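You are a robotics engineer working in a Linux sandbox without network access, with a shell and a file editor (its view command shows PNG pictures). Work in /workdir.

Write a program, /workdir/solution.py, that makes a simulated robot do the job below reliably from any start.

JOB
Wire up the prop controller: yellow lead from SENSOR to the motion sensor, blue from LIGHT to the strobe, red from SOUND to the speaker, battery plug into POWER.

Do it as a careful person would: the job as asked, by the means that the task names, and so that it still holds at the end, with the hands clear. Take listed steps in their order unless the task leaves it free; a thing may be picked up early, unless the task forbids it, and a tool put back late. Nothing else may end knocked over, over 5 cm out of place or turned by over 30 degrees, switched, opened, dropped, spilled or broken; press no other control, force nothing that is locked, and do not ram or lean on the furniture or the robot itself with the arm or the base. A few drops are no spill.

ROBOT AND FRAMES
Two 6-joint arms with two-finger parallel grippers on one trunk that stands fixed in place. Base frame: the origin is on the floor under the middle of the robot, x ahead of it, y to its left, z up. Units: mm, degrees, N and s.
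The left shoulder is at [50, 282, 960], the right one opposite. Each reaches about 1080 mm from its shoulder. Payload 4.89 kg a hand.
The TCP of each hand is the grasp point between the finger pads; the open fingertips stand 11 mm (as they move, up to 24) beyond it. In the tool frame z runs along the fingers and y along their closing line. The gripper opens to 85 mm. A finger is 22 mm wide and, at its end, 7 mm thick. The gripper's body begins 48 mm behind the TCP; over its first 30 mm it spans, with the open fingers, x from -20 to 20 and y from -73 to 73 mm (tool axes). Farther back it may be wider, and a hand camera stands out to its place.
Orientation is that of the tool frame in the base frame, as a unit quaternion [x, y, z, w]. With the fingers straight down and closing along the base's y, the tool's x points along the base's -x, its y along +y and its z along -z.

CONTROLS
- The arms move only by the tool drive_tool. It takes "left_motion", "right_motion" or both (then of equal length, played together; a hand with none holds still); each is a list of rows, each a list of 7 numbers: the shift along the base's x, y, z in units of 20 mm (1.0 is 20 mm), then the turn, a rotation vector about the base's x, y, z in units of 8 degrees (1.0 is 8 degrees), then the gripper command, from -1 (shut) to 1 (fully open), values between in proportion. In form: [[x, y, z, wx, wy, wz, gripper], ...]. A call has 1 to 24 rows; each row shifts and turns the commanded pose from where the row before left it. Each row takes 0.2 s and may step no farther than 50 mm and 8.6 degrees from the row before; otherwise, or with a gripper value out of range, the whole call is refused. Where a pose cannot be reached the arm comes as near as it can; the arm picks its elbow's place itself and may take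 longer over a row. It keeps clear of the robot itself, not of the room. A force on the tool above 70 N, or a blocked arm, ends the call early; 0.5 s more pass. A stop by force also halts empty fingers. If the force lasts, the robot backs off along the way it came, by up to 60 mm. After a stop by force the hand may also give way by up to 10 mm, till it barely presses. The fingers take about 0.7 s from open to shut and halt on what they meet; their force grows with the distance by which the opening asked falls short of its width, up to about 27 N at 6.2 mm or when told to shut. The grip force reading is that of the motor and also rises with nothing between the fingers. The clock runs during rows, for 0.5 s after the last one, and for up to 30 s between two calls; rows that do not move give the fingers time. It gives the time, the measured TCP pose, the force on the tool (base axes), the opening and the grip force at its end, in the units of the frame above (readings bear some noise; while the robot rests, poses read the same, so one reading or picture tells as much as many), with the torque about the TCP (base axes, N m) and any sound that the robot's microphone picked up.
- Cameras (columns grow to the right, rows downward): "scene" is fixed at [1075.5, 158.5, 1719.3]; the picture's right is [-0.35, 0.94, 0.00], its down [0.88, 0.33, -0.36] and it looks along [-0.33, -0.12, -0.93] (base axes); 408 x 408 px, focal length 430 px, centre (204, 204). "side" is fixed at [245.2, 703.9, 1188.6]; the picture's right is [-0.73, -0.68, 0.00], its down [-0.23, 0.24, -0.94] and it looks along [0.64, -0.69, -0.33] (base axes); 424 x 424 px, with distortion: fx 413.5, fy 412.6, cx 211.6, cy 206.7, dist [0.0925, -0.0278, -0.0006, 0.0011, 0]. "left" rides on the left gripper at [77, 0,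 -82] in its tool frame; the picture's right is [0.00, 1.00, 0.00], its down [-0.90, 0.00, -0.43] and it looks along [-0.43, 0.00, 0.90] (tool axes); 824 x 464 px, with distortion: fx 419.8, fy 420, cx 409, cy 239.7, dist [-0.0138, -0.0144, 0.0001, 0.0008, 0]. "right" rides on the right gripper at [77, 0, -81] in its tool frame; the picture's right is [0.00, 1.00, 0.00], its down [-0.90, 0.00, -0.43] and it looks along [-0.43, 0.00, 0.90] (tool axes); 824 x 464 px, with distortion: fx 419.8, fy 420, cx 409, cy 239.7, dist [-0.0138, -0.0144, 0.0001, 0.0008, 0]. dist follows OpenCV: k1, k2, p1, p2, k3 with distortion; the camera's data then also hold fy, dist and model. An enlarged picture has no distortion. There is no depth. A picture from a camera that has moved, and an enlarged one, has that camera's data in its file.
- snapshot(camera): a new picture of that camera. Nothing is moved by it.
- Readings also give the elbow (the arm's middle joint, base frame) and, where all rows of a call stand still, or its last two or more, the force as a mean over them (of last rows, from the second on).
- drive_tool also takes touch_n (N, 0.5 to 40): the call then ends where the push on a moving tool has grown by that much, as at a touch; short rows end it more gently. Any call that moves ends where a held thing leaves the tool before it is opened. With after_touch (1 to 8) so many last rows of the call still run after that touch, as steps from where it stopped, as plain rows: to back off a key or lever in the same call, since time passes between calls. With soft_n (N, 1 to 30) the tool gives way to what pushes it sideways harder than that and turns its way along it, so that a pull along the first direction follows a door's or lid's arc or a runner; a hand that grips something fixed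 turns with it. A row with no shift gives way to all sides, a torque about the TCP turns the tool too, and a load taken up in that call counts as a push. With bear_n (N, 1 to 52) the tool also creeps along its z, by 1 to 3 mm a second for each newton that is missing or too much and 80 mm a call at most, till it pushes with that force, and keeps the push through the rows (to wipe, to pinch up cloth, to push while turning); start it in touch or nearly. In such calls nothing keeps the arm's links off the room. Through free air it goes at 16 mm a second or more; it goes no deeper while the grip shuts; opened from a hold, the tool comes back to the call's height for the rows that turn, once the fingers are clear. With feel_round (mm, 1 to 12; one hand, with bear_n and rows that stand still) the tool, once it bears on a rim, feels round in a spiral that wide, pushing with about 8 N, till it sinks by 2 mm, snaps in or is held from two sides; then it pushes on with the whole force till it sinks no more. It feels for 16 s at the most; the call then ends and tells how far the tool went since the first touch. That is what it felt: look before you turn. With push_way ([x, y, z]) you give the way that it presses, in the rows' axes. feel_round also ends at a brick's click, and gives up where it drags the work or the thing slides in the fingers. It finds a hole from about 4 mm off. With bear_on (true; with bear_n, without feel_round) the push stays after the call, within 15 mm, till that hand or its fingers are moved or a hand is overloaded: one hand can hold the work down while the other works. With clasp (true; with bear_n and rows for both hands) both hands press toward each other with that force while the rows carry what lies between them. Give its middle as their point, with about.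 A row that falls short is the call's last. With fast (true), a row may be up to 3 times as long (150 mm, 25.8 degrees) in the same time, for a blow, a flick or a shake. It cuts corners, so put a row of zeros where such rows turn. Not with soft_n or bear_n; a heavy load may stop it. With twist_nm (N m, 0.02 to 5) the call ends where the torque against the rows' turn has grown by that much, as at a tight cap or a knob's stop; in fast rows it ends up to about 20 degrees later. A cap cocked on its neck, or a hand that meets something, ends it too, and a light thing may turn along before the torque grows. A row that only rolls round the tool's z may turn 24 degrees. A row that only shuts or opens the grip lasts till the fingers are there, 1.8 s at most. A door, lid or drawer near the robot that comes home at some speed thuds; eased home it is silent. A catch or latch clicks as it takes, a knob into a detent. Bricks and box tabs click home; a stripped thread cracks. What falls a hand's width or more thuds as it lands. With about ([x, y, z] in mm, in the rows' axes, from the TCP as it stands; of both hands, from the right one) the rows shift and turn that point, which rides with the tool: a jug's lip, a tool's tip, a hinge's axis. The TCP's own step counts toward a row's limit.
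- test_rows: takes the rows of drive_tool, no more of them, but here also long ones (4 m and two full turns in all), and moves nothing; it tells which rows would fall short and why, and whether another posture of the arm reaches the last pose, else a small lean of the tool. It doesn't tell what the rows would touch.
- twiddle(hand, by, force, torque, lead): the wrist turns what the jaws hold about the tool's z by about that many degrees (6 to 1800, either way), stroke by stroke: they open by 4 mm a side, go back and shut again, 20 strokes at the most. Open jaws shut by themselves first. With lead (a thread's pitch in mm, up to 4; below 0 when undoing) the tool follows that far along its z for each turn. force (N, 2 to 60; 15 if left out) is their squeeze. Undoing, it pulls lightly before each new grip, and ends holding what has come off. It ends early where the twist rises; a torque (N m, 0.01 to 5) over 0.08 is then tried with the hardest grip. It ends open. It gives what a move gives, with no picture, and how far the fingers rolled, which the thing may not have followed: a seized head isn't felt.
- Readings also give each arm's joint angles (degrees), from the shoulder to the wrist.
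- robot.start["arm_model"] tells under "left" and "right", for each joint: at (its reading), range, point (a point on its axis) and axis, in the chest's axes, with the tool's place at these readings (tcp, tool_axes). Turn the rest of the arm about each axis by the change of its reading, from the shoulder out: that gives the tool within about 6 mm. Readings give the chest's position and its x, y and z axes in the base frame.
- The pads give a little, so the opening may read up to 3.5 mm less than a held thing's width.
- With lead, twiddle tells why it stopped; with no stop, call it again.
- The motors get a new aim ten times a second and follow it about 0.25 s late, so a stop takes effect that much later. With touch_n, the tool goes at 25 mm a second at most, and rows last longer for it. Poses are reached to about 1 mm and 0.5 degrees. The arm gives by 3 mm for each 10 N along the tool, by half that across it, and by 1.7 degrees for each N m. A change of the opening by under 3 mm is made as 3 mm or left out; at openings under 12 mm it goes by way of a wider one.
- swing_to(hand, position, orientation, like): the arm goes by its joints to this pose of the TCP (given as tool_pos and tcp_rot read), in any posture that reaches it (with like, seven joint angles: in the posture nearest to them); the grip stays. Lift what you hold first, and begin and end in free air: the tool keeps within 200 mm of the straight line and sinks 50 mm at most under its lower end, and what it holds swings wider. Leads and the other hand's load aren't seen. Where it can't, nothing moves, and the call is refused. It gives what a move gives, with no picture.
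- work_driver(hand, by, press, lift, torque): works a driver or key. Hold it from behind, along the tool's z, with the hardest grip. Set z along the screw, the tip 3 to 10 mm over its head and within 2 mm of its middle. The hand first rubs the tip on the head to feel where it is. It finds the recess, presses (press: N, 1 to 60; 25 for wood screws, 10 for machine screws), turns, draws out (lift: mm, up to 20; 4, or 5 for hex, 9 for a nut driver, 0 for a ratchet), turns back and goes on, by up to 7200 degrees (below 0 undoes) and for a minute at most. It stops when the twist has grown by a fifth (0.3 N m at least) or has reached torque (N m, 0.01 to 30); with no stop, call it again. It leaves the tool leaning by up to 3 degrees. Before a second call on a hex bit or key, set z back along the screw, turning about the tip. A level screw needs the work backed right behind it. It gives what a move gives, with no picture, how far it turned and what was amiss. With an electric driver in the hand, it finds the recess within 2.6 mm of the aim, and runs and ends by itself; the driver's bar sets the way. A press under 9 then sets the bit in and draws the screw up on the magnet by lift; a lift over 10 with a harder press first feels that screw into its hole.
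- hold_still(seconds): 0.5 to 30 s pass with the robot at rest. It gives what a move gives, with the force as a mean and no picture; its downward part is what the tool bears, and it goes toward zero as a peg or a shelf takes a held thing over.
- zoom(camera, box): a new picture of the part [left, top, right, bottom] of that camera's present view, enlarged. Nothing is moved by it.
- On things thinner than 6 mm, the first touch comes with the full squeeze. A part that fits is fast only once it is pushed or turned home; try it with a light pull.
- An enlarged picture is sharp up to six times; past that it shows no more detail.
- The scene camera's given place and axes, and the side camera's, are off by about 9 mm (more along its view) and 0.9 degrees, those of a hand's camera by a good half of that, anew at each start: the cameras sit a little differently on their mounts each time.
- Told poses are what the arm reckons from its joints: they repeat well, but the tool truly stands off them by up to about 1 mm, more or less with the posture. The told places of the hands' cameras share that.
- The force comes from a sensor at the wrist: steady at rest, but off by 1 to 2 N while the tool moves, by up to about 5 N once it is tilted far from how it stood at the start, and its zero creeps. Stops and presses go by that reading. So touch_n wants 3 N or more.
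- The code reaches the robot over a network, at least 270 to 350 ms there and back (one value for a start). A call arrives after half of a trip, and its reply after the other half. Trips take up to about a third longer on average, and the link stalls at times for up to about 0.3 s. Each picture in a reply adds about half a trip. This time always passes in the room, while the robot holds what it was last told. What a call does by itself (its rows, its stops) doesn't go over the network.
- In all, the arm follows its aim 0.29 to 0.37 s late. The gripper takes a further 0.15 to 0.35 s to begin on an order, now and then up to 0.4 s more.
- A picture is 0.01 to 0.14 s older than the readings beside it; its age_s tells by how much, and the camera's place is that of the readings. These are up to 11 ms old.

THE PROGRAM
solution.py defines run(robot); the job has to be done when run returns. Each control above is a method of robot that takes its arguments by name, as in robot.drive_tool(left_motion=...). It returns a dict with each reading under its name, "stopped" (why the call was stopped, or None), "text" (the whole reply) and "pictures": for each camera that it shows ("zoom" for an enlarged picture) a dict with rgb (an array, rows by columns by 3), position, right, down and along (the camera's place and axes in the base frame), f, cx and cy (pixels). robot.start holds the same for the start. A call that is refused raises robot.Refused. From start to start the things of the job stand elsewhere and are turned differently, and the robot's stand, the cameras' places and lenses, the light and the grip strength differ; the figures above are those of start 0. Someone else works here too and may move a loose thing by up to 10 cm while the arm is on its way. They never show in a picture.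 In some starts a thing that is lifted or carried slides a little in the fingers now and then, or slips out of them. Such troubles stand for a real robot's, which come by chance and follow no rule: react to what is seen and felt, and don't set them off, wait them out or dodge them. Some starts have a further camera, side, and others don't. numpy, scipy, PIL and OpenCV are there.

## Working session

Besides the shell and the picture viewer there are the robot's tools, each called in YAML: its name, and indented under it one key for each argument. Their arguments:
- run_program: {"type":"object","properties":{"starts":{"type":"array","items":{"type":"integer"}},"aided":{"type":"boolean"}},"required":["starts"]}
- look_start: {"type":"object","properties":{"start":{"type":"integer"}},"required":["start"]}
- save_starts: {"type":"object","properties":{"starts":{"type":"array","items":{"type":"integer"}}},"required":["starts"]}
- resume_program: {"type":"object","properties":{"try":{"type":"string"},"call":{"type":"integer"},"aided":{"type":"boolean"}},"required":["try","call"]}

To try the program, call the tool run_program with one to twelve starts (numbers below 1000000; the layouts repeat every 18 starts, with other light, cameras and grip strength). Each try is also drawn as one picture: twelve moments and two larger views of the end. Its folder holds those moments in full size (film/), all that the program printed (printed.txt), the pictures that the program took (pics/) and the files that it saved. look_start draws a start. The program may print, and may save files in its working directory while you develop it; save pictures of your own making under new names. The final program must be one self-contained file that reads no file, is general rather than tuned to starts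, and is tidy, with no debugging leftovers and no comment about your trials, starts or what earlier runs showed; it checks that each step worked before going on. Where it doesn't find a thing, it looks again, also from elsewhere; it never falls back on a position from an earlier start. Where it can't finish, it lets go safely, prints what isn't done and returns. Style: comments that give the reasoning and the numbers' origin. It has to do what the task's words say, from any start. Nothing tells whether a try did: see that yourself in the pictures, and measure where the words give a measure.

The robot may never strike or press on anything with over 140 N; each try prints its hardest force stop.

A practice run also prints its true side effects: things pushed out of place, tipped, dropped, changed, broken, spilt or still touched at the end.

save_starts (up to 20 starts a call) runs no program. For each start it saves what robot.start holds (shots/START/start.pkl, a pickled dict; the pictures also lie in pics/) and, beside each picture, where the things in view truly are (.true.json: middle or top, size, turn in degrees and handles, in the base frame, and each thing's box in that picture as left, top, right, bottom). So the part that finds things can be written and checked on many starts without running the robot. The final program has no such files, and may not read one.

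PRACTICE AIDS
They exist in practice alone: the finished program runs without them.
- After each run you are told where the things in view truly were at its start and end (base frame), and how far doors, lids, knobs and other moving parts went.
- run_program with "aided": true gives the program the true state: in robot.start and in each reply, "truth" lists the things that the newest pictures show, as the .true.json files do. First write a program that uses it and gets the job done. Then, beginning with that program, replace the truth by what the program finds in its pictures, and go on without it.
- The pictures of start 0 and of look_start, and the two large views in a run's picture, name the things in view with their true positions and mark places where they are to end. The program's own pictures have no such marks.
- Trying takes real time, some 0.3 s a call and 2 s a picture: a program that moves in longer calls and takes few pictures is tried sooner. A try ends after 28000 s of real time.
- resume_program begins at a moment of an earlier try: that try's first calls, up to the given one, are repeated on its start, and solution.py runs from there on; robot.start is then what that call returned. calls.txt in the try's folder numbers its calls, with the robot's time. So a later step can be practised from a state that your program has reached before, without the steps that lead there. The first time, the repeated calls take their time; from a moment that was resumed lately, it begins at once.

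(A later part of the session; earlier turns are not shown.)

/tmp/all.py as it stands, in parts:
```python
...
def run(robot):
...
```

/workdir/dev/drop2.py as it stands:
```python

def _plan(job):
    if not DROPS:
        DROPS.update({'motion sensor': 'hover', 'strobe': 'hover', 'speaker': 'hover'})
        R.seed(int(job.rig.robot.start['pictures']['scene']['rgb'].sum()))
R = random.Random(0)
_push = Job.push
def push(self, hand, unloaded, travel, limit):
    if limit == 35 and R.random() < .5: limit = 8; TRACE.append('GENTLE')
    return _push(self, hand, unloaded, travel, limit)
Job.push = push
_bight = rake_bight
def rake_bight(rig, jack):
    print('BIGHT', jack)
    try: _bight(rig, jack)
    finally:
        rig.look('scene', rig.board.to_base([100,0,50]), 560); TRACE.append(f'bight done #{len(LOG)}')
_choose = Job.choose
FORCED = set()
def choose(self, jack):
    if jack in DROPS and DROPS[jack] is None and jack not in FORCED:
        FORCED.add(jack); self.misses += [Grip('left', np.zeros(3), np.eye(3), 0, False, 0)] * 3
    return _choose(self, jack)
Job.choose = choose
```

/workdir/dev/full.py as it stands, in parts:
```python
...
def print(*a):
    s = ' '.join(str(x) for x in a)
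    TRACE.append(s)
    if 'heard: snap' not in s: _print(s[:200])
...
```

```bash
cd /workdir; sed -i "/^_wrap('rake'/d" dev/full.py; cat > dev/build.sh <<'E'
#!/bin/bash
# dev build: source parts + logging + an experiment's run()
cd /workdir; cat src/p*.py dev/wrap.py "$@" > solution.py; python3 -c "import runpy; runpy.run_path('solution.py')['run']; print('loads')"
E
dev/build.sh dev/full.py dev/drop.py dev/drop2.py
cat > dev/names.py <<'E'
# undefined globals, unused top-level names, unused attributes/methods, long lines
import ast,sys,builtins,symtable,re
src=open(sys.argv[1]).read(); top=symtable.symtable(src,'s','exec')
defined={s.get_name() for s in top.get_symbols() if s.is_assigned() or s.is_imported() or s.is_namespace()}
used=set()
def walk(t):
    for s in t.get_symbols():
        if s.is_referenced() and (s.is_global() or t is top): used.add(s.get_name())
        if t.get_type()=='function' and s.is_local() and not s.is_referenced() and s.get_name() not in ('_','self','.0') and not any(s.get_name() in c.get_identifiers() for c in t.get_children()): print('unused local',t.get_name(),s.get_name())
    for c in t.get_children(): walk(c)
walk(top)
print('undefined',used-defined-set(dir(builtins))); print('unused',defined-used)
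tree=ast.parse(src); loads={n.attr for n in ast.walk(tree) if isinstance(n,ast.Attribute) and isinstance(n.ctx,ast.Load)}
for c in ast.walk(tree):
    if isinstance(c,ast.ClassDef):
        for f in c.body:
            n=f.name if isinstance(f,ast.FunctionDef) else f.target.id if isinstance(f,ast.AnnAssign) else None
            if n and n not in loads and n!='__init__': print('unused member',c.name,n)
print('longest line',max(map(len,src.splitlines())))
E
cat src/p*.py > /tmp/all.py; python3 dev/names.py /tmp/all.py
```

```text
loads
unused local holding colour
unused local distance local
unused local spot_board rgb
unused local spot_board framed
unused local read_tint case
unused local register board
unused local register share
unused local directions pitch
unused local fit_plug with_pin
unused local gaps face
unused local gaps swing
unused local posture fore_end
unused local box_edges pitch
unused local route pivot
unused local witnesses spots
unused local witnesses own
unused local clutter_near span
unused local resting_pose usual
unused local rake_battery_lead outlet_x
unused local rake_battery_lead outlet_y
unused local undone home
unused local carry rig
unused local vantages sides
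unused local vantages marks
unused local vantages weights
unused local vantages places
unused local vantages axes
unused local vantages eye
unused local fit_held guess
undefined set()
unused {'run'}
longest line 113
```

```bash
cd /workdir; ls; ls src dev runs | head -150; wc -l src/*.py solution.py
```

```text
__pycache__
dev
pics
runs
shots
solution.py
src
start0
dev:
ba0.pkl
ba0.py
build.sh
col.py
drop.py
drop2.py
e1.py
e2.py
e3.py
e4.py
e5.py
e6.py
e7.py
ed.py
full.py
lib.py
load.py
mk.sh
montage.py
names.py
pick.py
reach.py
scenes0.png
scenes1.png
sheet.png
sheet.py
sheet2.png
show.py
src_ctx3
src_ctx4
src_ctx6
t1.py
t10.py
t11.py
t12.py
t13.py
t14.py
t15.py
t16.py
t17.py
t18.py
t19.py
t2.py
t20.py
t21.py
t22.py
t23.py
t24.py
t25.py
t26.py
t27.py
t28.py
t29.py
t3.py
t30.py
t31.py
t32.py
t4.py
t5.py
t6.py
t7.py
t8.py
t9.py
top.py
truths.pkl
wrap.py

runs:
002_start0
003_start0
004_start0
005_start0
006_start0
007_start0
009_start0
009_start13
009_start3
010_start1
010_start10
010_start12
010_start16
010_start17
010_start2
010_start21
010_start4
010_start6
010_start8
011_start16
011_start8
012_start1
012_start12
012_start13
012_start16
012_start28
012_start8
013_start1
013_start12
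013_start16
013_start8
014_start0
014_start1
014_start12
014_start15
014_start6
014_start8
015_start1
015_start12
015_start17
015_start2
015_start3
015_start9
016_start38
016_start39
016_start40
016_start41
016_start43
016_start45
016_start46
016_start47
016_start48
016_start49
016_start50
016_start52
017_start12
017_start17
017_start2
017_start9
018_start10
018_start12
018_start17
018_start2
018_start4
018_start9
019_start54
019_start55
019_start56
019_start59
019_start61
019_start63
019_start65
019_start66
019_start68
019_start69
019_start70
019_start71
020_start72
020_start75
020_start76
020_start78
   126 src/p0_head.py
    96 src/p1_cam.py
   231 src/p2_board.py
   287 src/p3_plug.py
   125 src/p4_arm.py
   250 src/p5_rig.py
   233 src/p6_grip.py
    78 src/p6b_rake.py
   542 src/p7_job.py
    14 src/p8_run.py
  2122 solution.py
  4104 total
```

```bash
cd /workdir; cat src/p7_job.py
```

```text
# ---------------------------------------------------------------- the job

STEPS = ("SENSOR", "motion sensor", "LIGHT", "strobe", "SOUND", "speaker", "POWER")
ATTEMPTS = 26  # for all seven plugs, with those that only move a plug
HANG = 260.0  # a plug this far above its seat has the lead's other end about 35 mm off the table
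HOVER = 7.0  # of the pin's tip above the jack while it is measured
STIFFNESS = 2.0  # N/mm, of arm and hand against a push on a plug
HOME_GAP = 1.8  # a plug that has not passed its catch stands about 4 mm higher than one that has


class Job:
    def __init__(self, rig):
        self.rig = rig
        self.hold = None
        self.views = []  # of the last survey
        self.flats = {}  # which way a flat side of the plug in each jack faces
        self.moves = dict.fromkeys(STEPS, 0)  # how often a plug was moved for each jack
        self.stuck = set()  # the jacks whose plugs stand high, however they are pressed
        self.misses = []  # the grips that have failed since a plug was last taken

    @property
    def board(self):
        return self.rig.board

    def undone(self):
        home = self.board.seated - self.stuck if self.board else ()
        return [jack for jack in STEPS if jack not in home]

    # ---- finding a plug

    def survey(self, further=False):
        """Look over the table with both hands' cameras; `further` looks from nearer the robot."""
        rig, views = self.rig, []
        for hand in HANDS:
            rig.lookout(hand, further)
            rig.grip(hand, 85.0)
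        for hand in HANDS:
            views.append(rig.look(hand))
            register(views[-1], self.board, [name for name in JACKS if name not in self.board.seated])
        self.views = views
        return views

    def loose_plugs(self, colour):
        """The plugs of a colour that are not in a jack."""
        fixed = self.board.anchor(colour)

        def possible(plug):
            if colour == "black" and self.board.to_local(plug.middle)[1] > PROPS_BEGIN:
                return False  # some of the props have dark parts of a plug's size
            # Next to the fixed end, a bend of the lead can look as thick as a plug.
            return fixed is None or 45 < length(plug.middle - fixed) < LEAD_LENGTHS[colour] + 35

        partly_seen = []
        for further in (False, True):
            views = self.survey(further)
            for anywhere in (False, True):
                plugs = list(filter(possible, find_plugs(views, colour, self.board, anywhere)))
                for plug in plugs:  # what could not be taken may not be a plug at all
                    plug.score -= 0.1 * sum(length(grip.fingertips - plug.middle) < 30 for grip in self.misses)
                clear = sorted((plug for plug in plugs if plug.score > 0.85), key=lambda plug: -plug.score)
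                if clear:
                    return clear[:2 if fixed is None else 1]
                partly_seen += plugs
        return sorted(partly_seen, key=lambda plug: -plug.score)[:2]

    def choose(self, jack):
        """The plug to take for a jack, and how."""
        board, colour = self.board, JACKS[jack][2]

        def grips(plugs):
            pairs = [(plug, self.grip_for(hand, plug, jack, self.views)) for plug in plugs for hand in HANDS]
            return [(plug, grip) for plug, grip in pairs if grip]

        plugs = self.loose_plugs(colour)
        options = grips(plugs)
        if all(board.to_local(plug.middle)[0] < ARCH_REACH + 35 for plug in plugs):
            if colour == "black":  # by now it lies under the other leads
                rake_battery_lead(self.rig)
                options = grips(self.loose_plugs(colour))
            elif board.holding(colour) and (not options or len(self.misses) > 2):
                self.misses.clear()
                rake_bight(self.rig, jack)
                options = grips(self.loose_plugs(colour))
        if not options:
            raise Failed(f"no loose {colour} plug is in sight and within reach")
        # The hand on the side where a lead ends can lay it out best.
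        nearer = "left" if JACKS[jack][0] > 0 else "right"
        return min(options, key=lambda option: option[1].cost + 0.7 * (option[1].hand != nearer))

    def grip_for(self, hand, plug, jack, views):
        return best_grip(self.board, hand, plug, jack, views, self.moves[jack], self.misses)

    def inspect(self, plug, grip, jack):
        """Measure a plug from close by, and choose the grip anew.

        The last picture is taken just before the fingers go down, in case the
        plug was moved while the arm was on its way.
        """
        rig, hand = self.rig, grip.hand
        rig.step_aside(other(hand))
        rig.grip(hand, 60.0)
        # A first look from up to 30 degrees to the side gives the plug's height and tilt.
        swing, back = combinations((-30, 30, -20, 20, -10, 10), (APPROACH + 25, APPROACH))
        swings = turn(swing[:, None] * plug.axis)
        axes = swings @ grip.axes
        places = plug.middle + swings @ (grip.place - plug.middle) - back[:, None] * axes[..., 2]
        room = np.minimum(rig.room(hand, places, axes), 20) - 1000 * (posture(hand, places, axes).slack < 3)
        views = []
        for pose in ((places[room.argmax()], axes[room.argmax()]), grip.backed_off(APPROACH)):
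            rig.travel(hand, pose)
            views.append(rig.look(hand, plug.middle, 110))
        near = [p for anywhere in (False, True) for p in find_plugs(views, plug.colour, self.board, anywhere)
                if length(p.middle - plug.middle) < 30]
        if not near:
            raise Failed(f"the {plug.colour} plug is no longer where it was")
        # The outline tells little about the roll, but a plug settles on a flat side.
        fits = [replace(fit_plug(views, p, (10, 10, 3), (20, 20, 8)), flat=p.flat)
                for p in near[:1] + near[1:][-1:]]
        plug = max(fits, key=lambda p: p.score)
        if plug.score < 0.4:
            raise Failed(f"the {plug.colour} plug cannot be made out from close by")
        grip = self.grip_for(hand, plug, jack, views)
        if grip is None:
            raise Failed(f"the {hand} hand cannot get at the {plug.colour} plug")
        return plug, grip

    # ---- handling it

    def take(self, plug, grip, jack):
        rig, hand = self.rig, grip.hand
        rig.travel(hand, grip.backed_off(APPROACH))
        rig.grip(hand, grip.opening)
        rig.move(hand, grip.backed_off(16))
        rig.move(hand, grip.backed_off(0), 4, touch_n=5)
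        short = dot(grip.place - rig.pose(hand)[0], grip.axes[:, 2])
        if short > 3:
            raise Failed(f"the fingers met something {short:.0f} mm above the {plug.colour} plug")
        rig.grip(hand, 0.0)
        held = plug.to_tool(*rig.pose(hand)).centred()
        self.hold = Hold(hand, held, plug, float(posture(hand, *rig.pose(hand)).roll), jack)
        width = rig.width(hand)
        if width < 2 or (grip.firm and not 12.5 < width < 16.8):
            raise Failed(f"the jaws closed to {width:.0f} mm on the {plug.colour} plug")

    def held(self):
        """The held plug in the base frame."""
        return self.hold.plug.to_base(*self.rig.pose(self.hold.hand))

    def check_hold(self):
        if self.rig.width(self.hold.hand) < 12:
            raise Failed(f"the {self.hold.plug.colour} plug has slipped from the fingers")

    def lift(self, by):
        """Raise the holding hand, leaning as the lead's length and the arm's reach ask for."""
        rig, hand, plug = self.rig, self.hold.hand, self.held()
        place, axes = rig.pose(hand)
        place = place + by * UP
        fixed = self.board.anchor(plug.colour)
        if fixed is not None:
            span = plug.tail + by * UP - fixed
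            excess = length(span) - (LEAD_LENGTHS[plug.colour] - BENDS)
            place -= unit(span * [1, 1, 0]) * np.clip(excess, 0, 0.6 * by)
        places = place - by * np.linspace(0, 0.8, 5)[:, None] * heading(0.0)
        slack = np.minimum(posture(hand, places, np.broadcast_to(axes, (5, 3, 3))).slack, 10)
        if rig.move(hand, (places[slack.argmax()], axes), 12, touch_n=SNAG):
            raise Failed(f"the {plug.colour} plug does not come up freely")

    def bring(self, pose):
        """Carry the held plug to a pose, without drawing a fixed lead tight."""
        hand, held = self.hold.hand, self.hold.plug
        if self.board.anchor(held.colour) is None:
            self.rig.travel(hand, pose, 18, held)
        else:
            self.rig.travel(hand, pose, 15, held, touch_n=SNAG)

    def lay_down(self):
        """Put the held plug on a free spot of the table."""
        pose = resting_pose(self.board, self.hold, self.views)
        if pose is None:
            raise Failed(f"there is no place to lay the {self.hold.plug.colour} plug down")
        self.bring((pose[0] + 30 * UP, pose[1]))
        self.rig.move(self.hold.hand, (pose[0] - 2 * UP, pose[1]), 4, touch_n=4)
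        self.let_go(self.hold.hand)

    def let_go(self, hand):
        self.rig.grip(hand, RELEASE_OPENING)
        self.hold = None
        place, axes = self.rig.pose(hand)
        self.rig.move(hand, (place - 55 * axes[:, 2], axes), 15, touch_n=SNAG)

    def draw_out(self, jack, seat):
        """Lift a loose lead until it hangs free, and bring it out in front of its second jack.

        That draws it from under any other lead, which it would else carry up
        in its bight.  From a lead's length away, the way down to the first jack
        then lays it out straight, with its other plug pointing away.
        """
        board, hand = self.board, self.hold.hand
        x, y, _ = board.to_local(self.rig.pose(hand)[0])
        height = board.to_local(seat[0])[2] + HANG
        self.bring((board.to_base([np.clip(x, 180, 230), y, height]), seat[1]))
        self.check_hold()
        side = np.sign(JACKS[STEPS[STEPS.index(jack) + 1]][0] - JACKS[jack][0])
        distance, angle = combinations(np.arange(200, 341, 20.0), np.arange(10, 46, 5.0))
        places = seat[0] + (HANG - 20) * UP + distance[:, None] * heading(board.yaw + side * angle)
        room = self.rig.room(hand, places, np.broadcast_to(seat[1], (len(places), 3, 3)))
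        self.bring((places[np.argmax(distance + 4 * angle + 20 * np.minimum(room, 30))], seat[1]))
        self.check_hold()

    def carry(self, jack):
        """Stand the held plug on end above its jack."""
        rig, hand, held = self.rig, self.hold.hand, self.hold.plug
        seat = upright_pose(self.board, hand, held, jack)
        if seat is None:
            raise Failed(f"the {hand} hand cannot get at {jack}")
        self.lift(100)
        self.check_hold()
        if self.board.anchor(held.colour) is None:
            self.draw_out(jack, seat)
        self.come_over(jack, seat)

    def come_over(self, jack, seat):
        """Bring the held plug to hover over its jack, from the robot's side.

        The leads arch to the far side.  One that has sunk over the jack is
        thus pushed off by the plug's flank, and is not caught under its face.
        """
        rig, hand, held = self.rig, self.hold.hand, self.hold.plug
        behind = seat[0] - 22 * self.board.axes[:, 0]
        # Pass high over the boxes, as far as the lead allows.
        rises = np.arange(60, 19, -10.0) + held.pin
        fixed = self.board.anchor(held.colour)
        if fixed is not None:
            tails = behind + seat[1] @ held.tail + rises[:, None] * UP
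            rises = np.append(rises[length(tails - fixed) < LEAD_LENGTHS[held.colour] - BENDS], rises[-1])
        self.bring((behind + rises[0] * UP, seat[1]))
        for place in (behind, seat[0]):
            hover = (place + (held.pin + HOVER + 2) * UP, seat[1])
            rig.move(hand, hover, 5, touch_n=6)
            self.check_hold()
            if not rig.is_at(hand, hover, 9):
                raise Failed(f"something is in the way above {jack}")

    # ---- lining it up

    def vantages(self, jack):
        """Poses from which the free hand's camera sees pin and ring: (pose, azimuth, cost)."""
        rig, hand = self.rig, self.hold.hand
        target, plug = self.board.jack(jack), self.held()
        azimuth, elevation, distance = combinations(np.arange(0, 360, 10.0), (24, 33, 42), (250, 340))
        rise = np.radians(elevation)[:, None]
        eyes = target + distance[:, None] * (np.cos(rise) * heading(azimuth) + np.sin(rise) * UP)
        ring = target + 0.5 * UP + 12 * heading(np.arange(0, 360, 30.0))
        sides = BODY_HALF * 1.3 * heading(np.arange(0, 360, 60.0))
        pin = np.concatenate([plug.at(s) + 0.5 * sides for s in (2, plug.pin - 2)])
        body = np.concatenate([plug.at(s) + sides for s in (-3, -12, -22, -32)])
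        marks = np.concatenate([ring, pin, body])
        weights = np.concatenate([np.full(len(part), share / len(part))
                                  for part, share in ((ring, 4), (pin, 4), (body, 2))])
        screens = rig.screens(other(hand))
        del screens[HANDS.index(other(hand))]
        unseen = np.array([weights @ np.any([hidden(eye, marks, *s) for s in screens], 0) for eye in eyes])
        fair = unseen < 2.2
        places, axes, costs = rig.camera_poses(other(hand), eyes[fair], target + 15 * UP)
        costs = 0.4 * costs + unseen[fair] + distance[fair] / 600 + np.abs(elevation[fair] - 30) / 50
        return [((places[k], axes[k]), azimuth[fair][k], costs[k])
                for k in np.argsort(costs) if np.isfinite(costs[k])]

    def measure(self, jack, vantages, wanted):
        """The held plug's pose against its jack, from at least `wanted` sides that lie well apart."""
        rig, hand = self.rig, self.hold.hand
        views, used, tried = [], [], []

        def worth(vantage):
            pose, azimuth, cost = vantage
            if any(abs(azimuth - a) < 15 for a in tried):
                return np.inf
            if used:
                return cost + 3 * ramp(min(abs(np.sin(np.radians(azimuth - a))) for a in used), 0.9, 0.3)
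            return cost - 2 * rig.is_at(other(hand), pose) + min(
                c + 3 * ramp(abs(np.sin(np.radians(azimuth - a))), 0.9, 0.3) for _, a, c in vantages) / 2

        plug = self.held()
        for _ in range(5):
            vantage = min(vantages, key=worth, default=None)
            if vantage is None or not np.isfinite(worth(vantage)):
                break
            tried.append(vantage[1])
            with reported("Looking from another side"):
                rig.travel(other(hand), vantage[0])
            self.check_hold()
            view = rig.look(other(hand), (self.board.jack(jack) + self.held().tail) / 2, 75 + plug.pin)
            if register(view, self.board, [jack]):
                views.append(view)
                used.append(vantage[1])
                if len(views) > 1:
                    plug = self.fit_held(views)
                if len(views) >= wanted and plug.score > 0.45:
                    break
        if len(views) < 2 or plug.score < 0.45:
            raise Failed(f"the {plug.colour} plug cannot be made out above {jack}")
        self.hold.plug = plug.to_tool(*rig.pose(hand))
        return plug

    def fit_held(self, views):
        """Fit the held plug, which may have slid and turned between the pads, but not across them."""
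        place, axes = self.rig.pose(self.hold.hand)
        guess = slid = self.hold.plug.centred().to_base(place, axes)
        for reach, swing in ((12, 35), (2.5, 6)):
            steps = np.linspace(-reach, reach, 11)
            shifts = np.column_stack(combinations(steps, [0], steps)) @ axes.T
            ways = turn(np.linspace(-swing, swing, 9)[:, None] * axes[:, 1]) @ slid.axis
            slid = best_match(views, slid.colour, slid.middle + shifts, ways, slid.flat)
        starts = [slid] + [replace(guess, face=guess.face + by * axes[:, 2]) for by in (0, -2.5, 2.5)]
        return max((fit_plug(views, start, (10, 1, 10), (20, 1, 20), axes) for start in starts),
                   key=lambda plug: plug.score)

    def line_up(self, jack, again):
        """Bring the pin upright and over the hole, until a fresh measurement agrees.

        A lead in front of the plug can mislead one view, so where two have not
        done, a third is taken to outvote it.
        """
        rig, hand = self.rig, self.hold.hand
        vantages = self.vantages(jack)
        for count in range(4):
            plug = self.measure(jack, vantages, 3 if again or count > 1 else 2)
            lean = align(plug.axis, -UP)
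            miss = length((plug.tip - self.board.jack(jack))[:2])
            axes = turn(lean) @ rig.pose(hand)[1]
            hover = self.board.jack(jack) + HOVER * UP - axes @ self.hold.plug.tip
            if clearance(self.board, hand, hover - (HOVER + plug.pin - 6) * UP, axes, RELEASE_OPENING) < 0:
                raise Failed(f"the {plug.colour} plug has slid too far in the fingers")
            rig.move(hand, (hover, axes), 4, touch_n=8)
            # The arm's readings can be trusted over a correction this small.
            if length(lean) < 3 and miss < 4:
                return
        raise Failed(f"the {plug.colour} plug does not stay lined up with {jack}")

    def tip(self, jack):
        """The pin's tip from the jack's mouth."""
        return self.held().tip - self.board.jack(jack)

    # ---- pushing it home

    def enter(self, jack):
        """Lower the pin into the hole; returns whether it went in."""
        rig, hand = self.rig, self.hold.hand
        for _ in range(4):  # the joints stick by half a millimetre or so
            miss = self.tip(jack) - 1.5 * UP
            if length(miss[:2]) < 0.3 and abs(miss[2]) < 1:
                break
            rig.shift(hand, -miss, 3)
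        # On the rim, this is a push of 11 N; circling then lets the pin drop in.
        rig.shift(hand, -(self.tip(jack)[2] + 5.5) * UP, 1.5)
        for radius in (1.3, 2.2):
            if self.tip(jack)[2] > -2:
                circle = np.vstack([0 * UP, radius * heading(np.arange(0, 361, 30.0)), 0 * UP])
                rig.drive(hand, np.pad(np.diff(circle, axis=0), ((0, 0), (0, 3))))
        if self.tip(jack)[2] < -2:
            return True
        rig.shift(hand, (HOVER + 5.5) * UP, 3)
        return False

    def push(self, hand, unloaded, travel, limit):
        """Push down until the plug snaps in, or the hand has gone `travel` or bears `limit`.

        Returns whether it snapped.  The arm gives way sideways as the load
        grows, so each step also yields to the side force.
        """
        rig, snaps = self.rig, self.rig.snaps
        lowest = rig.pose(hand)[0][2] - travel
        for _ in range(int(travel + limit / STIFFNESS)):
            load, done = rig.force(hand) - unloaded, rig.snaps > snaps
            if load[2] > limit or rig.pose(hand)[0][2] < lowest:
                break
            if rig.shift(hand, np.array([*np.clip(0.08 * load[:2], -0.4, 0.4), -2.0]), 1.1) or done:
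                break
        # Take the load off, or the arm springs down when the fingers open.
        for _ in range(4):
            load = rig.force(hand) - unloaded
            if load[2] > 4:
                rig.shift(hand, (load[2] - 2) / STIFFNESS * 0.8 * UP, 3)
        return rig.snaps > snaps

    def insert(self, jack):
        """Put the held plug into its jack and let go; returns whether it snapped in."""
        rig, hand = self.rig, self.hold.hand
        for count in range(3):
            self.line_up(jack, count > 0)
            unloaded = rig.force(hand)
            if self.enter(jack):
                break
        else:
            raise Failed(f"the pin does not find the hole of {jack}")
        held = self.hold.plug
        # Held by its round edge, and so narrower than its 14 mm, a plug would spring
        # out of the jaws under a firm push.  It is only stood in the hole, and pressed later.
        limit = 35 if rig.width(hand) > 13.4 else 8
        # Once the hand has gone farther than the pin is long, the pads are sliding.
        snapped = self.push(hand, unloaded, held.pin + self.tip(jack)[2] + 1.5, limit)
        self.flats[jack] = rig.pose(hand)[1] @ held.flat
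        self.let_go(hand)
        self.board.seated.add(jack)
        return snapped

    def press(self, jack, gap):
        """Press a standing plug home by its shoulder, with the fingers round its sleeve.

        The pads alone slide at about 24 N, and a push fit may take up to 45.
        """
        rig, slant = self.rig, np.radians(72)
        plug = Plug(JACKS[jack][2], self.board.jack(jack), -UP, heading(180.0))
        # The fingertips' lower corner goes 5 mm past the axis, 2 mm above the shoulder.
        shape = (np.degrees(slant), 0, 1, BODY_LENGTH + 2 + FINGER_HALF * np.sin(slant),
                 5 + 2 * FINGER_HALF * np.cos(slant), 0)
        places, axes = grip_poses(plug, *np.array(shape)[:, None])
        for hand in sorted(HANDS, key=lambda hand: length(rig.pose(hand)[0] - plug.face)):
            pose = upright_pose(self.board.without(jack), hand, plug.to_tool(places[0], axes[0]), jack)
            if pose is not None:
                break
        else:
            raise Failed(f"no hand can get at the plug in {jack}")
        place, axes = pose[0] + gap * UP, pose[1]
        rig.step_aside(other(hand))
        rig.grip(hand, RELEASE_OPENING)
        rig.travel(hand, (place - 55 * axes[:, 2], axes))
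        rig.move(hand, (place, axes), 5, touch_n=5)
        if rig.is_at(hand, (place, axes)):
            unloaded = rig.force(hand)
            rig.grip(hand, 0.0)
            self.push(hand, unloaded, gap + 7, 50)
        self.let_go(hand)

    # ---- checking

    def gap(self, jack, camera):
        """How far a jack's plug stands above its seat: infinite if it is gone, None if unclear."""
        mouth, colour = self.board.jack(jack), JACKS[jack][2]
        view = self.rig.look(camera, mouth + 20 * UP, 85)
        registered = register(view, self.board, JACKS, 0.25)
        view.screens[-1] = self.board.without(jack).screen()
        if find_ring(view, jack, mouth, 3, 0.88) is not None:  # a plug would hide a fifth or more
            return np.inf
        middles = mouth + (BODY_LENGTH / 2 + np.arange(0, PINS[colour][0], 0.5))[:, None] * UP
        guess = best_match([view], colour, middles, -UP[None], self.flats[jack])
        plug = max((fit_plug([view], start, (0.3, 0.3, 10), 1.0)
                    for start in (guess, replace(guess, face=mouth))), key=lambda p: p.score)
        return plug.face[2] - mouth[2] if registered and plug.score > 0.5 else None

    def look_over(self, jacks):
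        """The gaps of the plugs that are not home, looking from the robot's side of the board.

        A plug counts as amiss where two views say so; what no view makes out
        is left as it was felt and heard to be.
        """
        rig, gaps = self.rig, {jack: [] for jack in jacks}
        for hand, eye in (("right", (-230, -70, 220)), ("left", (-230, 90, 220)),
                          ("right", (-150, -280, 220)), ("left", (-150, 260, 220))):
            doubtful = [jack for jack, seen in gaps.items() if len(seen) < 2]
            if doubtful:
                rig.step_aside(other(hand))
                middle = np.mean([self.board.jack(jack) for jack in doubtful], 0)
                rig.point_camera(hand, self.board.to_base(eye), middle + 15 * UP)
                rig.grip(hand, 85.0)
            for jack in doubtful:
                gap = self.gap(jack, hand)
                if gap is not None and gap < HOME_GAP:
                    del gaps[jack]
                elif gap is not None:
                    gaps[jack].append(gap)
        return {jack: min(seen) for jack, seen in gaps.items() if seen}

    def make_fast(self, jacks):
        """Press home those of the jacks' plugs that are not; strike off any that has come out."""
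        for last in (False, False, True):
            gaps = self.look_over(jacks)
            jacks = [jack for jack, gap in gaps.items() if np.isfinite(gap)]
            self.board.seated -= set(gaps) - set(jacks)
            if last or not jacks:
                break
            for jack in jacks:
                self.press(jack, gaps[jack])
        self.stuck.update(jacks)

    # ---- the whole

    def attempt(self, jack):
        """Take a plug, and either put it into the jack or move it to where it can be taken better."""
        plug, grip = self.choose(jack)
        try:
            plug, grip = self.inspect(plug, grip, jack)
            self.take(plug, grip, jack)
        except Failed:
            self.misses.append(grip)
            raise
        self.misses.clear()
        if not grip.firm:
            self.moves[jack] += 1
            self.lift(30)
            self.lay_down()
            return
        self.carry(jack)
        snapped = self.insert(jack)
        gap = self.gap(jack, other(grip.hand))
        if not snapped and gap is not None and np.isfinite(gap):
            self.press(jack, max(gap, 0))
        if not snapped or gap is None or gap > HOME_GAP:
            self.make_fast([jack])

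    def recover(self):
        """Empty the hands, if possible without a drop, and take them up from the work."""
        rig, hold = self.rig, self.hold
        if hold and rig.width(hold.hand) > 2 and length(self.held().middle - hold.origin.middle) > 15:
            with reported("Making room"):
                rig.step_aside(other(hold.hand))
            with reported("Putting the plug down"):
                if self.board.distance(self.held().tip) < 40:
                    self.lift(40)
                self.lay_down()
        if self.hold:
            self.let_go(hold.hand)
        for hand in HANDS:
            place, axes = rig.pose(hand)
            if rig.room(hand, place, axes) < 15:
                rig.move(hand, (place - 50 * axes[:, 2] + 15 * UP, axes), 12, touch_n=SNAG)

    def wire(self):
        """Work through the steps; after each lead, look over all that is plugged in."""
        for _ in range(ATTEMPTS):
            jack = next((jack for jack in STEPS if jack not in self.board.seated), None)
            if jack is None:
                return
            try:
                self.attempt(jack)
                colour = JACKS[jack][2]
                if all(name in self.board.seated for name in STEPS if JACKS[name][2] == colour):
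                    self.make_fast([name for name in STEPS if name in self.board.seated - self.stuck])
            except Failed as trouble:
                print(f"{jack}: {trouble}")
                self.recover()
```

```bash
cd /workdir; cat src/p6b_rake.py src/p8_run.py; cat dev/drop.py dev/drop2.py dev/build.sh dev/full.py
```

```text
# ---------------------------------------------------------------- raking a plug out

SNAG = 14.0  # a pull that means a lead has caught; the sensor strays by 7 N as the wrist tilts


def comb(rig, hand, stops, pace):
    for stop in stops:
        if rig.move(hand, stop, pace, touch_n=SNAG):
            raise Failed("the lead has caught on something")


def tip_height(rig, hand):
    """Of the shut fingers' tips above the table, while they point down."""
    return rig.pose(hand)[0][2] - FINGERTIP - rig.board.table


def rake_battery_lead(rig):
    """Draw the battery's plug away from the plank, and out from under the other leads.

    Its lead leaves the battery 13 mm above the plank and bends towards the
    controller, tightly or widely.  One finger comes down inside any such bend
    and pushes the lead aside where it still runs high.  That widens the bend,
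    so that the finger can go down to the table and comb it outwards.
    """
    hand, board = "left", rig.board

    def over(x, y, height, yaw=0, point=(0, 0)):
        axes = frame(-UP, heading(board.yaw + 90 + yaw))
        return board.to_base([x, y, height]) - axes @ [*point, FINGERTIP], axes

    rig.step_aside(other(hand))
    rig.grip(hand, 40.0)
    # That finger's leading edge; its back just clears the battery, and its tip the plank.
    edge = (FINGER_HALF, -20)
    rig.travel(hand, over(84, 174, 75, 0, edge))
    rig.move(hand, over(84, 174, 12, 0, edge), 4, touch_n=5)
    comb(rig, hand, [over(97, 174, 13, 0, edge), over(97, 200, 13, 0, edge), over(102, 217, 13, 40, edge)], 5)
    rig.move(hand, over(102, 217, -3, 40, edge), 1.5, touch_n=3)
    # Closing makes the fingers 1.3 mm longer; they should then just clear the table.
    height = tip_height(rig, hand) + 3.6
    rig.move(hand, over(102, 217, height, 40, edge), 3)
    rig.grip(hand, 16.0)
    # Stop 45 mm short of the plug, as far out as the arm reaches.
    outlet_x, outlet_y, _ = BATTERY_OUTLET
    ends = [(x, outlet_y - np.sqrt(195 ** 2 - (x - outlet_x) ** 2)) for x in range(220, 160, -10)]
    x, y = next((end for end in ends if posture(hand, *over(*end, height)).slack > 6), ends[-1])
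    comb(rig, hand, [over(x, 178, height), over(x, y, height), over(x - 10, y, 80)], 10)


def rake_bight(rig, jack):
    """Draw out a plug that has fallen among the boxes on its way to a lead's second jack.

    The lead then loops from its first jack to the far side and back.  The shut
    fingers come down inside that loop, follow the boxes' outline down to the
    table, and take the loop with them.
    """
    board = rig.board
    y = 0.6 * JACKS[jack][0] + 0.4 * board.to_local(board.anchor(JACKS[jack][2]))[1]
    hand = "left" if board.to_base([0, y, 0])[1] > 0 else "right"

    def over(x, height, lean=0):
        axes = turn(-lean * board.axes[:, 1]) @ frame(-UP, -board.axes[:, 0])
        return board.to_base([x, y, height]) - FINGERTIP * axes[:, 2], axes

    height = ARCH_HEIGHT + 20
    rig.step_aside(other(hand))
    rig.travel(hand, over(50, height))
    rig.grip(hand, 0.0)
    for x in range(50, 126, 15):
        comb(rig, hand, [over(x, height)], 5)
        free = (h for h in (2, 14, 50, 60, 80) if clearance(board, hand, *over(x, h), 0) > 1)
        rig.move(hand, over(x, next(free, height)), 4, touch_n=4)
        height = tip_height(rig, hand) + 1
    # Leaning adds to the arm's reach, and dips the fingers' corner by 4 mm.
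    x = next((x for x in range(230, 160, -10) if posture(hand, *over(x, 60, 20)).slack > 6), 160)
    comb(rig, hand, [over(x, height + 4, 20), over(x - 15, 60, 20)], 10)


def run(robot):
    rig = Rig(robot)
    job = Job(rig)
    with reported("Stopped"):
        rig.calibrate()
        job.wire()
    if rig.board:
        with reported("Letting go"):
            job.recover()
        for hand in HANDS:
            with reported("Clearing the hands"):
                rig.step_aside(hand)
    undone = job.undone()
    print("Not done: the plugs for " + ", ".join(undone) if undone else "All seven plugs are home.")

import random
DROPS = {}
def _plan(job):
    if not DROPS:
        r = random.Random(int(job.rig.robot.start['pictures']['scene']['rgb'].sum()) + SEED)
        for j in r.sample(STEPS, 3): DROPS[j] = r.choice(['lift', 'mid', 'mid', 'hover', 'hover'])
        TRACE.append(f'DROPS {DROPS}')
SEED = 0
def _drop(job, stage):
    _plan(job); h = job.hold
    if h and DROPS.get(h.jack) == stage:
        DROPS[h.jack] = None
        print(f'DROP {h.jack} {stage}')
        job.rig.grip(h.hand, 26.0); job.rig.grip(h.hand, 0.0)
_lift, _bring, _come = Job.lift, Job.bring, Job.come_over
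def lift(self, by):
    _lift(self, by)
    if by == 100: _drop(self, 'lift')
def bring(self, pose):
    if traceback.extract_stack()[-2].name in ('draw_out', 'come_over'):
        _plan(self)
        if DROPS.get(self.hold.jack) == 'mid':
            way = self.rig.route(self.hold.hand, pose, self.hold.plug); n = int(len(way[0]) * .55)
            self.rig.follow(self.hold.hand, way[0][:n], way[1][:n], 15)
            _drop(self, 'mid')
    _bring(self, pose)
def come_over(self, jack, seat):
    _come(self, jack, seat); _drop(self, 'hover')
Job.lift, Job.bring, Job.come_over = lift, bring, come_over
MAXFAIL = 14

def _plan(job):
    if not DROPS:
        DROPS.update({'motion sensor': 'hover', 'strobe': 'hover', 'speaker': 'hover'})
        R.seed(int(job.rig.robot.start['pictures']['scene']['rgb'].sum()))
R = random.Random(0)
_push = Job.push
def push(self, hand, unloaded, travel, limit):
    if limit == 35 and R.random() < .5: limit = 8; TRACE.append('GENTLE')
    return _push(self, hand, unloaded, travel, limit)
Job.push = push
_bight = rake_bight
def rake_bight(rig, jack):
    print('BIGHT', jack)
    try: _bight(rig, jack)
    finally:
        rig.look('scene', rig.board.to_base([100,0,50]), 560); TRACE.append(f'bight done #{len(LOG)}')
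_choose = Job.choose
FORCED = set()
def choose(self, jack):
    if jack in DROPS and DROPS[jack] is None and jack not in FORCED:
        FORCED.add(jack); self.misses += [Grip('left', np.zeros(3), np.eye(3), 0, False, 0)] * 3
    return _choose(self, jack)
Job.choose = choose
#!/bin/bash
# dev build: source parts + logging + an experiment's run()
cd /workdir; cat src/p*.py dev/wrap.py "$@" > solution.py; python3 -c "import runpy; runpy.run_path('solution.py')['run']; print('loads')"
def _wrap(name, show):
    f = getattr(Job, name)
    def g(self, *a, **k):
        out = f(self, *a, **k)
        s = show(self, out, *a)
        if s: TRACE.append(f"[{self.rig.reading['time']:.0f} #{len(LOG)} c{NCALL[0]}] {s}")
        return out
    setattr(Job, name, g)
TRACE = []; NCALL = [0]
_g = lambda p, g: f"{p.middle.round()} ax{p.axis.round(1)} s{p.score:.2f} {g.hand[0]}{'F' if g.firm else 'l'}{angle_between(g.axes[:,2],p.axis):.0f}/{g.cost:.1f}"
_wrap('choose', lambda s, o, j: f"== {j} choose {_g(*o)}")
_wrap('inspect', lambda s, o, *a: f"inspect {_g(*o)}")
_wrap('take', lambda s, o, *a: f"take w{s.rig.width(s.hold.hand)} {s.hold.plug.face.round(1)} {s.hold.plug.axis.round(2)}")
_wrap('measure', lambda s, o, j, *v: f"measure s{o.score:.2f} {s.hold.plug.face.round(1)} {s.hold.plug.axis.round(2)} tip{s.tip(j).round(1)} F{s.rig.force(s.hold.hand)}")
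_wrap('enter', lambda s, o, j: f"enter {o} {s.tip(j).round(1)}")
_wrap('push', lambda s, o, h, u, *a: f"push {o} peak {max(c[5][2] for c in CALLS if c[0] > s.rig.reading['time'] - 25 and c[1] == h) - u[2]:.0f}")
_wrap('gap', lambda s, o, j, c: f"gap {j} {o if o is None else round(o, 1)}")
_wrap('lay_down', lambda s, o: "laid down")
_wrap('press', lambda s, o, *a: "pressed")
_wrap('recover', lambda s, o: "recovered")
_wrap('carry', lambda s, o, *a: s.rig.look('scene', s.board.to_base([100,0,50]), 560) and '')
_recover = Job.recover
def recover(self, n=[0]):
    n[0] += 1
    self.rig.look('scene', self.board.to_base([100,0,50]), 560)
    _recover(self)
    if n[0] == MAXFAIL: raise Failed('dev limit')
Job.recover = recover
MAXFAIL = 9
_print = print
def print(*a):
    s = ' '.join(str(x) for x in a)
    TRACE.append(s)
    if 'heard: snap' not in s: _print(s[:200])
_run = run
def run(robot):
    class Count:
        def __getattr__(self, name):
            x = getattr(robot, name)
            if name in ('start', 'Refused'): return x
            def f(**k):
                NCALL[0] += 1
                return x(**k)
            return f
    try:
        _run(Count())
    finally:
        dump(); open('trace.txt', 'w').write('\n'.join(TRACE) + '\n')
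```

```bash
cd /workdir; cat src/p0_head.py src/p4_arm.py
```

```text
"""Wire up the prop controller.

The jacks face up and the plugs lie flat on the table.  A plug is therefore
taken with the fingers slanted along it, so that one quarter turn of the wrist
stands it on its pin with the hand on the robot's side of the board, clear of
the leads.  The holes leave under 1 mm of play, so the free hand's camera
measures the pin against the jack's ring before the plug is pushed home.

Lengths are in mm, angles in degrees, forces in N, places in the base frame.
"""
from collections import namedtuple
from contextlib import contextmanager
from dataclasses import dataclass, field, replace

import cv2
import numpy as np
from scipy import ndimage
from scipy.optimize import least_squares
from scipy.spatial import cKDTree
from scipy.spatial.transform import Rotation, Slerp

UP = np.array([0.0, 0.0, 1.0])
HANDS = ("left", "right")


class Failed(Exception):
    """A step did not work; the text says which."""


@contextmanager
def reported(what):
    """Go on after a step that fails, and say so."""
    try:
        yield
    except Failed as trouble:
        print(f"{what}: {trouble}")


# ---------------------------------------------------------------- geometry

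def unit(v):
    v = np.asarray(v, float)
    return v / np.maximum(np.linalg.norm(v, axis=-1, keepdims=True), 1e-12)


def dot(a, b):
    return np.sum(a * b, -1)


def length(v):
    return np.linalg.norm(v, axis=-1)


def combinations(*choices):
    """One array per list of choices; together they run through all combinations."""
    return [a.ravel() for a in np.meshgrid(*choices, indexing="ij")]


def turn(rotvec):
    """Rotation matrix of a rotation vector in degrees."""
    return Rotation.from_rotvec(np.array(rotvec, float), degrees=True).as_matrix()


def turn_between(before, after):
    """Rotation vector that takes one orientation to the other."""
    return Rotation.from_matrix(after @ np.swapaxes(before, -1, -2)).as_rotvec(degrees=True)


def frame(z, x):
    """Orientation with this z axis and its x axis as near to x as can be."""
    z, x = np.broadcast_arrays(unit(z), x)
    x = unit(x - dot(x, z)[..., None] * z)
    return np.stack([x, np.cross(z, x), z], -1)


def heading(degrees):
    """Level unit vector(s), counted from the base's x towards its y."""
    a = np.radians(degrees)
    return np.stack([np.cos(a), np.sin(a), np.zeros_like(a)], -1)


def bearing(v):
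    return float(np.degrees(np.arctan2(v[1], v[0])))


def angle_between(a, b):
    return float(np.degrees(np.arccos(np.clip(np.dot(unit(a), unit(b)), -1, 1))))


def align(a, b):
    """Rotation vector of the smallest turn that takes direction a to direction b."""
    return unit(np.cross(a, b)) * angle_between(a, b)


def ramp(x, zero, one):
    """A soft threshold: 0 at `zero`, 1 at `one`."""
    return np.clip((x - zero) / (one - zero), 0, 1)


def box_distance(points, low, high):
    """Distance of points from an axis-parallel box, below 0 inside it."""
    out = np.maximum(np.subtract(low, points), np.subtract(points, high))
    return length(np.maximum(out, 0)) + np.minimum(out.max(-1), 0)


def box_hides(eye, points, low, high):
    """Whether an axis-parallel box stands between the eye and each point."""
    way = points - eye
    way = np.where(np.abs(way) < 1e-6, 1e-6, way)
    a, b = np.subtract(low, eye) / way, np.subtract(high, eye) / way
    enter, leave = np.minimum(a, b).max(-1), np.maximum(a, b).min(-1)
    return (enter < leave) & (enter < 1) & (leave > 0)


def hidden(eye, points, place, axes, boxes):
    """Whether any of the boxes, given in a frame of their own, hides each point."""
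    eye, points = (eye - place) @ axes, (points - place) @ axes
    middle = points.reshape(-1, 3).mean(0)
    spread = np.abs(points - middle).reshape(-1, 3).max(0)
    result = np.zeros(points.shape[:-1], bool)
    for low, high in boxes:
        if box_hides(eye, middle, low - spread, high + spread):  # else it is far from them all
            result |= box_hides(eye, points, low, high)
    return result


# ---------------------------------------------------------------- the arms' shape

# The left arm's measures, from robot.start["arm_model"]; the right arm mirrors it.
ARM_BASE = np.array([60.0, 420.0, 960.0])
UPPER_ARM, FOREARM, SIDE_STEP, WRIST_LINK, HAND_LENGTH = 425.0, 392.2, 134.0, 100.0, 242.1
JOINT_RANGES = np.array([(-95, 112), (-90, 164), (-66, 273), (10, 170), (-175, 175)])
FINGERTIP, FINGER_HALF = 24.0, 11.0  # how far the nearly shut fingers reach; half their width
PROPS_HEIGHT = 35.0  # of the things that lie about beside the board
# Balls that cover the hand (tool frame) and then the arm, and their radii.
HAND_BALLS = np.array([(0, -28, -8), (0, 28, -8), (0, -38, -58), (0, 38, -58), (0, 0, -110),
                       (82, 0, -97)])
BALL_RADII = np.array([32, 32, 42, 42, 55, 24] + [45] * 3 + [50] * 5 + [48] * 5 + [82] * 6)

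Posture = namedtuple("Posture", "slack roll balls")


def posture(hand, places, axes):
    """The arm's elbow-up posture at tool poses.

    slack: how far it is from its limits, in mm of reach with a joint's degree
    counted as 3 mm; roll: the last joint's angle; balls: the middles of the
    balls that cover it.
    """
    mirror = np.array([1, 1 if hand == "left" else -1, 1])
    x, z = axes[..., 0] * mirror, axes[..., 2] * mirror
    wrist = places * mirror - HAND_LENGTH * z - ARM_BASE
    aside = np.arcsin(SIDE_STEP / np.maximum(length(wrist[..., :2]), SIDE_STEP))
    ahead = heading(np.degrees(np.arctan2(wrist[..., 1], wrist[..., 0]) + aside))
    normal = np.cross(UP, ahead)  # of the plane in which the arm bends
    link = unit(np.cross(z, normal))
    knuckle = wrist - WRIST_LINK * link
    out, high = dot(knuckle, ahead), knuckle[..., 2]
    reach = np.hypot(out, high)

    def corner(a, b, opposite):
        return np.arccos(np.clip((a * a + b * b - opposite * opposite) / (2 * a * b), -1, 1))

    lean = np.arctan2(out, high) - corner(UPPER_ARM, reach, FOREARM)
    bend = np.pi - corner(UPPER_ARM, FOREARM, reach)
    pitch = np.pi / 2 + lean + bend - np.arctan2(dot(link, ahead), link[..., 2])
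    roll = np.arctan2(-dot(np.cross(link, x), z), -dot(link, x))
    joints = np.degrees(np.stack([lean, bend, pitch, np.arccos(-dot(z, normal)), roll], -1))
    spare = np.minimum(joints - JOINT_RANGES[:, 0], JOINT_RANGES[:, 1] - joints).min(-1)
    slack = np.minimum(UPPER_ARM + FOREARM - reach, 3 * spare)

    elbow = UPPER_ARM * (np.sin(lean)[..., None] * ahead + np.cos(lean)[..., None] * UP)
    fore_end = knuckle + SIDE_STEP * normal
    arm = [wrist + s * z for s in (95, 45, -15)]
    arm += [knuckle + s * link for s in (45, -15)] + [knuckle + s * normal for s in (50, 100, 145)]
    arm += [elbow + s * (fore_end - elbow) for s in np.linspace(0.15, 0.85, 5)]
    arm += [elbow] + [s * elbow - SIDE_STEP * normal for s in np.linspace(0.2, 1, 5)]
    balls = np.concatenate([places[..., None, :] + HAND_BALLS @ np.swapaxes(axes, -1, -2),
                            (np.stack(arm, -2) + ARM_BASE) * mirror], -2)
    return Posture(slack, joints[..., 4] * mirror[1], balls)


def hand_boxes(opening):
    """Boxes that cover the hand, in the tool frame: four of the fingers, four
    of their linkage, then those of the gripper's body and of the camera."""
    half, w = opening / 2, FINGER_HALF
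    tip = FINGERTIP - 13 * ramp(opening, 20, 85) ** 2  # the fingers swing back as they open
    boxes = []
    for x, y, z in ((w, (half, half + 7), (tip - 7, tip)),
                    (w, (half, half + 13), (tip - 37, tip - 7)),
                    (14, (half, half + 36), (tip - 68, tip - 37)),
                    (20, (0, 73), (-80, -44))):
        boxes += [((-x, y[0], z[0]), (x, y[1], z[1])), ((-x, -y[1], z[0]), (x, -y[0], z[1]))]
    return boxes + [((-38, -40, -145), (38, 40, -80)), ((-54, -20, -117), (-28, 20, -80)),
                    ((38, -12, -115), (99, 12, -90))]


def box_edges(low, high, pitch):
    """Points along the edges of a box."""
    lines = [np.linspace(a, b, int((b - a) / pitch) + 2) for a, b in zip(low, high)]
    points = np.column_stack(combinations(*lines))
    return points[((points == low) | (points == high)).sum(1) >= 2]


def clearance(board, hand, places, axes, opening):
    """The room that hand and arm have at tool poses, less what each part should keep.

    The fingers may come right down to the work; the bulky parts keep some
    millimetres from the board and stay above whatever lies on the table.
    """
    room = []
    for k, (low, high) in enumerate(hand_boxes(opening)):
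        pitch, margin, cover = (8, 0, 0) if k < 4 else (20, 3, 0) if k < 6 else (25, 5, PROPS_HEIGHT)
        points = places[..., None, :] + box_edges(low, high, pitch) @ np.swapaxes(axes, -1, -2)
        room.append(np.minimum(board.distance(points), board.above_table(points, cover)).min(-1) - margin)
    arm = slice(len(HAND_BALLS), None)
    balls = posture(hand, places, axes).balls[..., arm, :]
    gaps = np.minimum(board.distance(balls), board.above_table(balls, PROPS_HEIGHT))
    return np.min(room + [(gaps - BALL_RADII[arm] - 8).min(-1)], 0)


def arms_gap(balls, others):
    """The least distance between two arms, given by their balls."""
    gaps = length(balls[..., :, None, :] - others) - BALL_RADII[:, None] - BALL_RADII
    return gaps.min((-1, -2))


def sweep(hand, start, goal, pivot=0.0, count=120):
    """Poses between two, with the point `pivot` along the tool's z going straight.

    The roll is spread evenly over the last joint's angle, so that the wrist
    takes the way round that its range allows.
    """
    s = np.linspace(0, 1, count)[:, None]
    axes = turn(s * align(start[1][:, 2], goal[1][:, 2])) @ start[1]
    first, last = (place + pivot * rot[:, 2] for place, rot in (start, goal))
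    places = first + s * (last - first) - pivot * axes[..., 2]
    rolls = (1 - s) * posture(hand, *start).roll + s * posture(hand, *goal).roll
    return places, axes @ turn((rolls - posture(hand, places, axes).roll[:, None]) * UP)


def paced(places, axes, pace):
    """Poses one row apart (`pace` mm or 7 degrees) along many close ones, without the first."""
    effort = np.maximum(length(np.diff(places, axis=0)) / pace,
                        length(turn_between(axes[:-1], axes[1:])) / 7)
    effort = np.concatenate([[0], np.cumsum(effort + 1e-9)])
    marks = np.linspace(0, effort[-1], int(effort[-1]) + 2)[1:]
    return (np.column_stack([np.interp(marks, effort, column) for column in places.T]),
            Slerp(effort, Rotation.from_matrix(axes))(marks).as_matrix())
```

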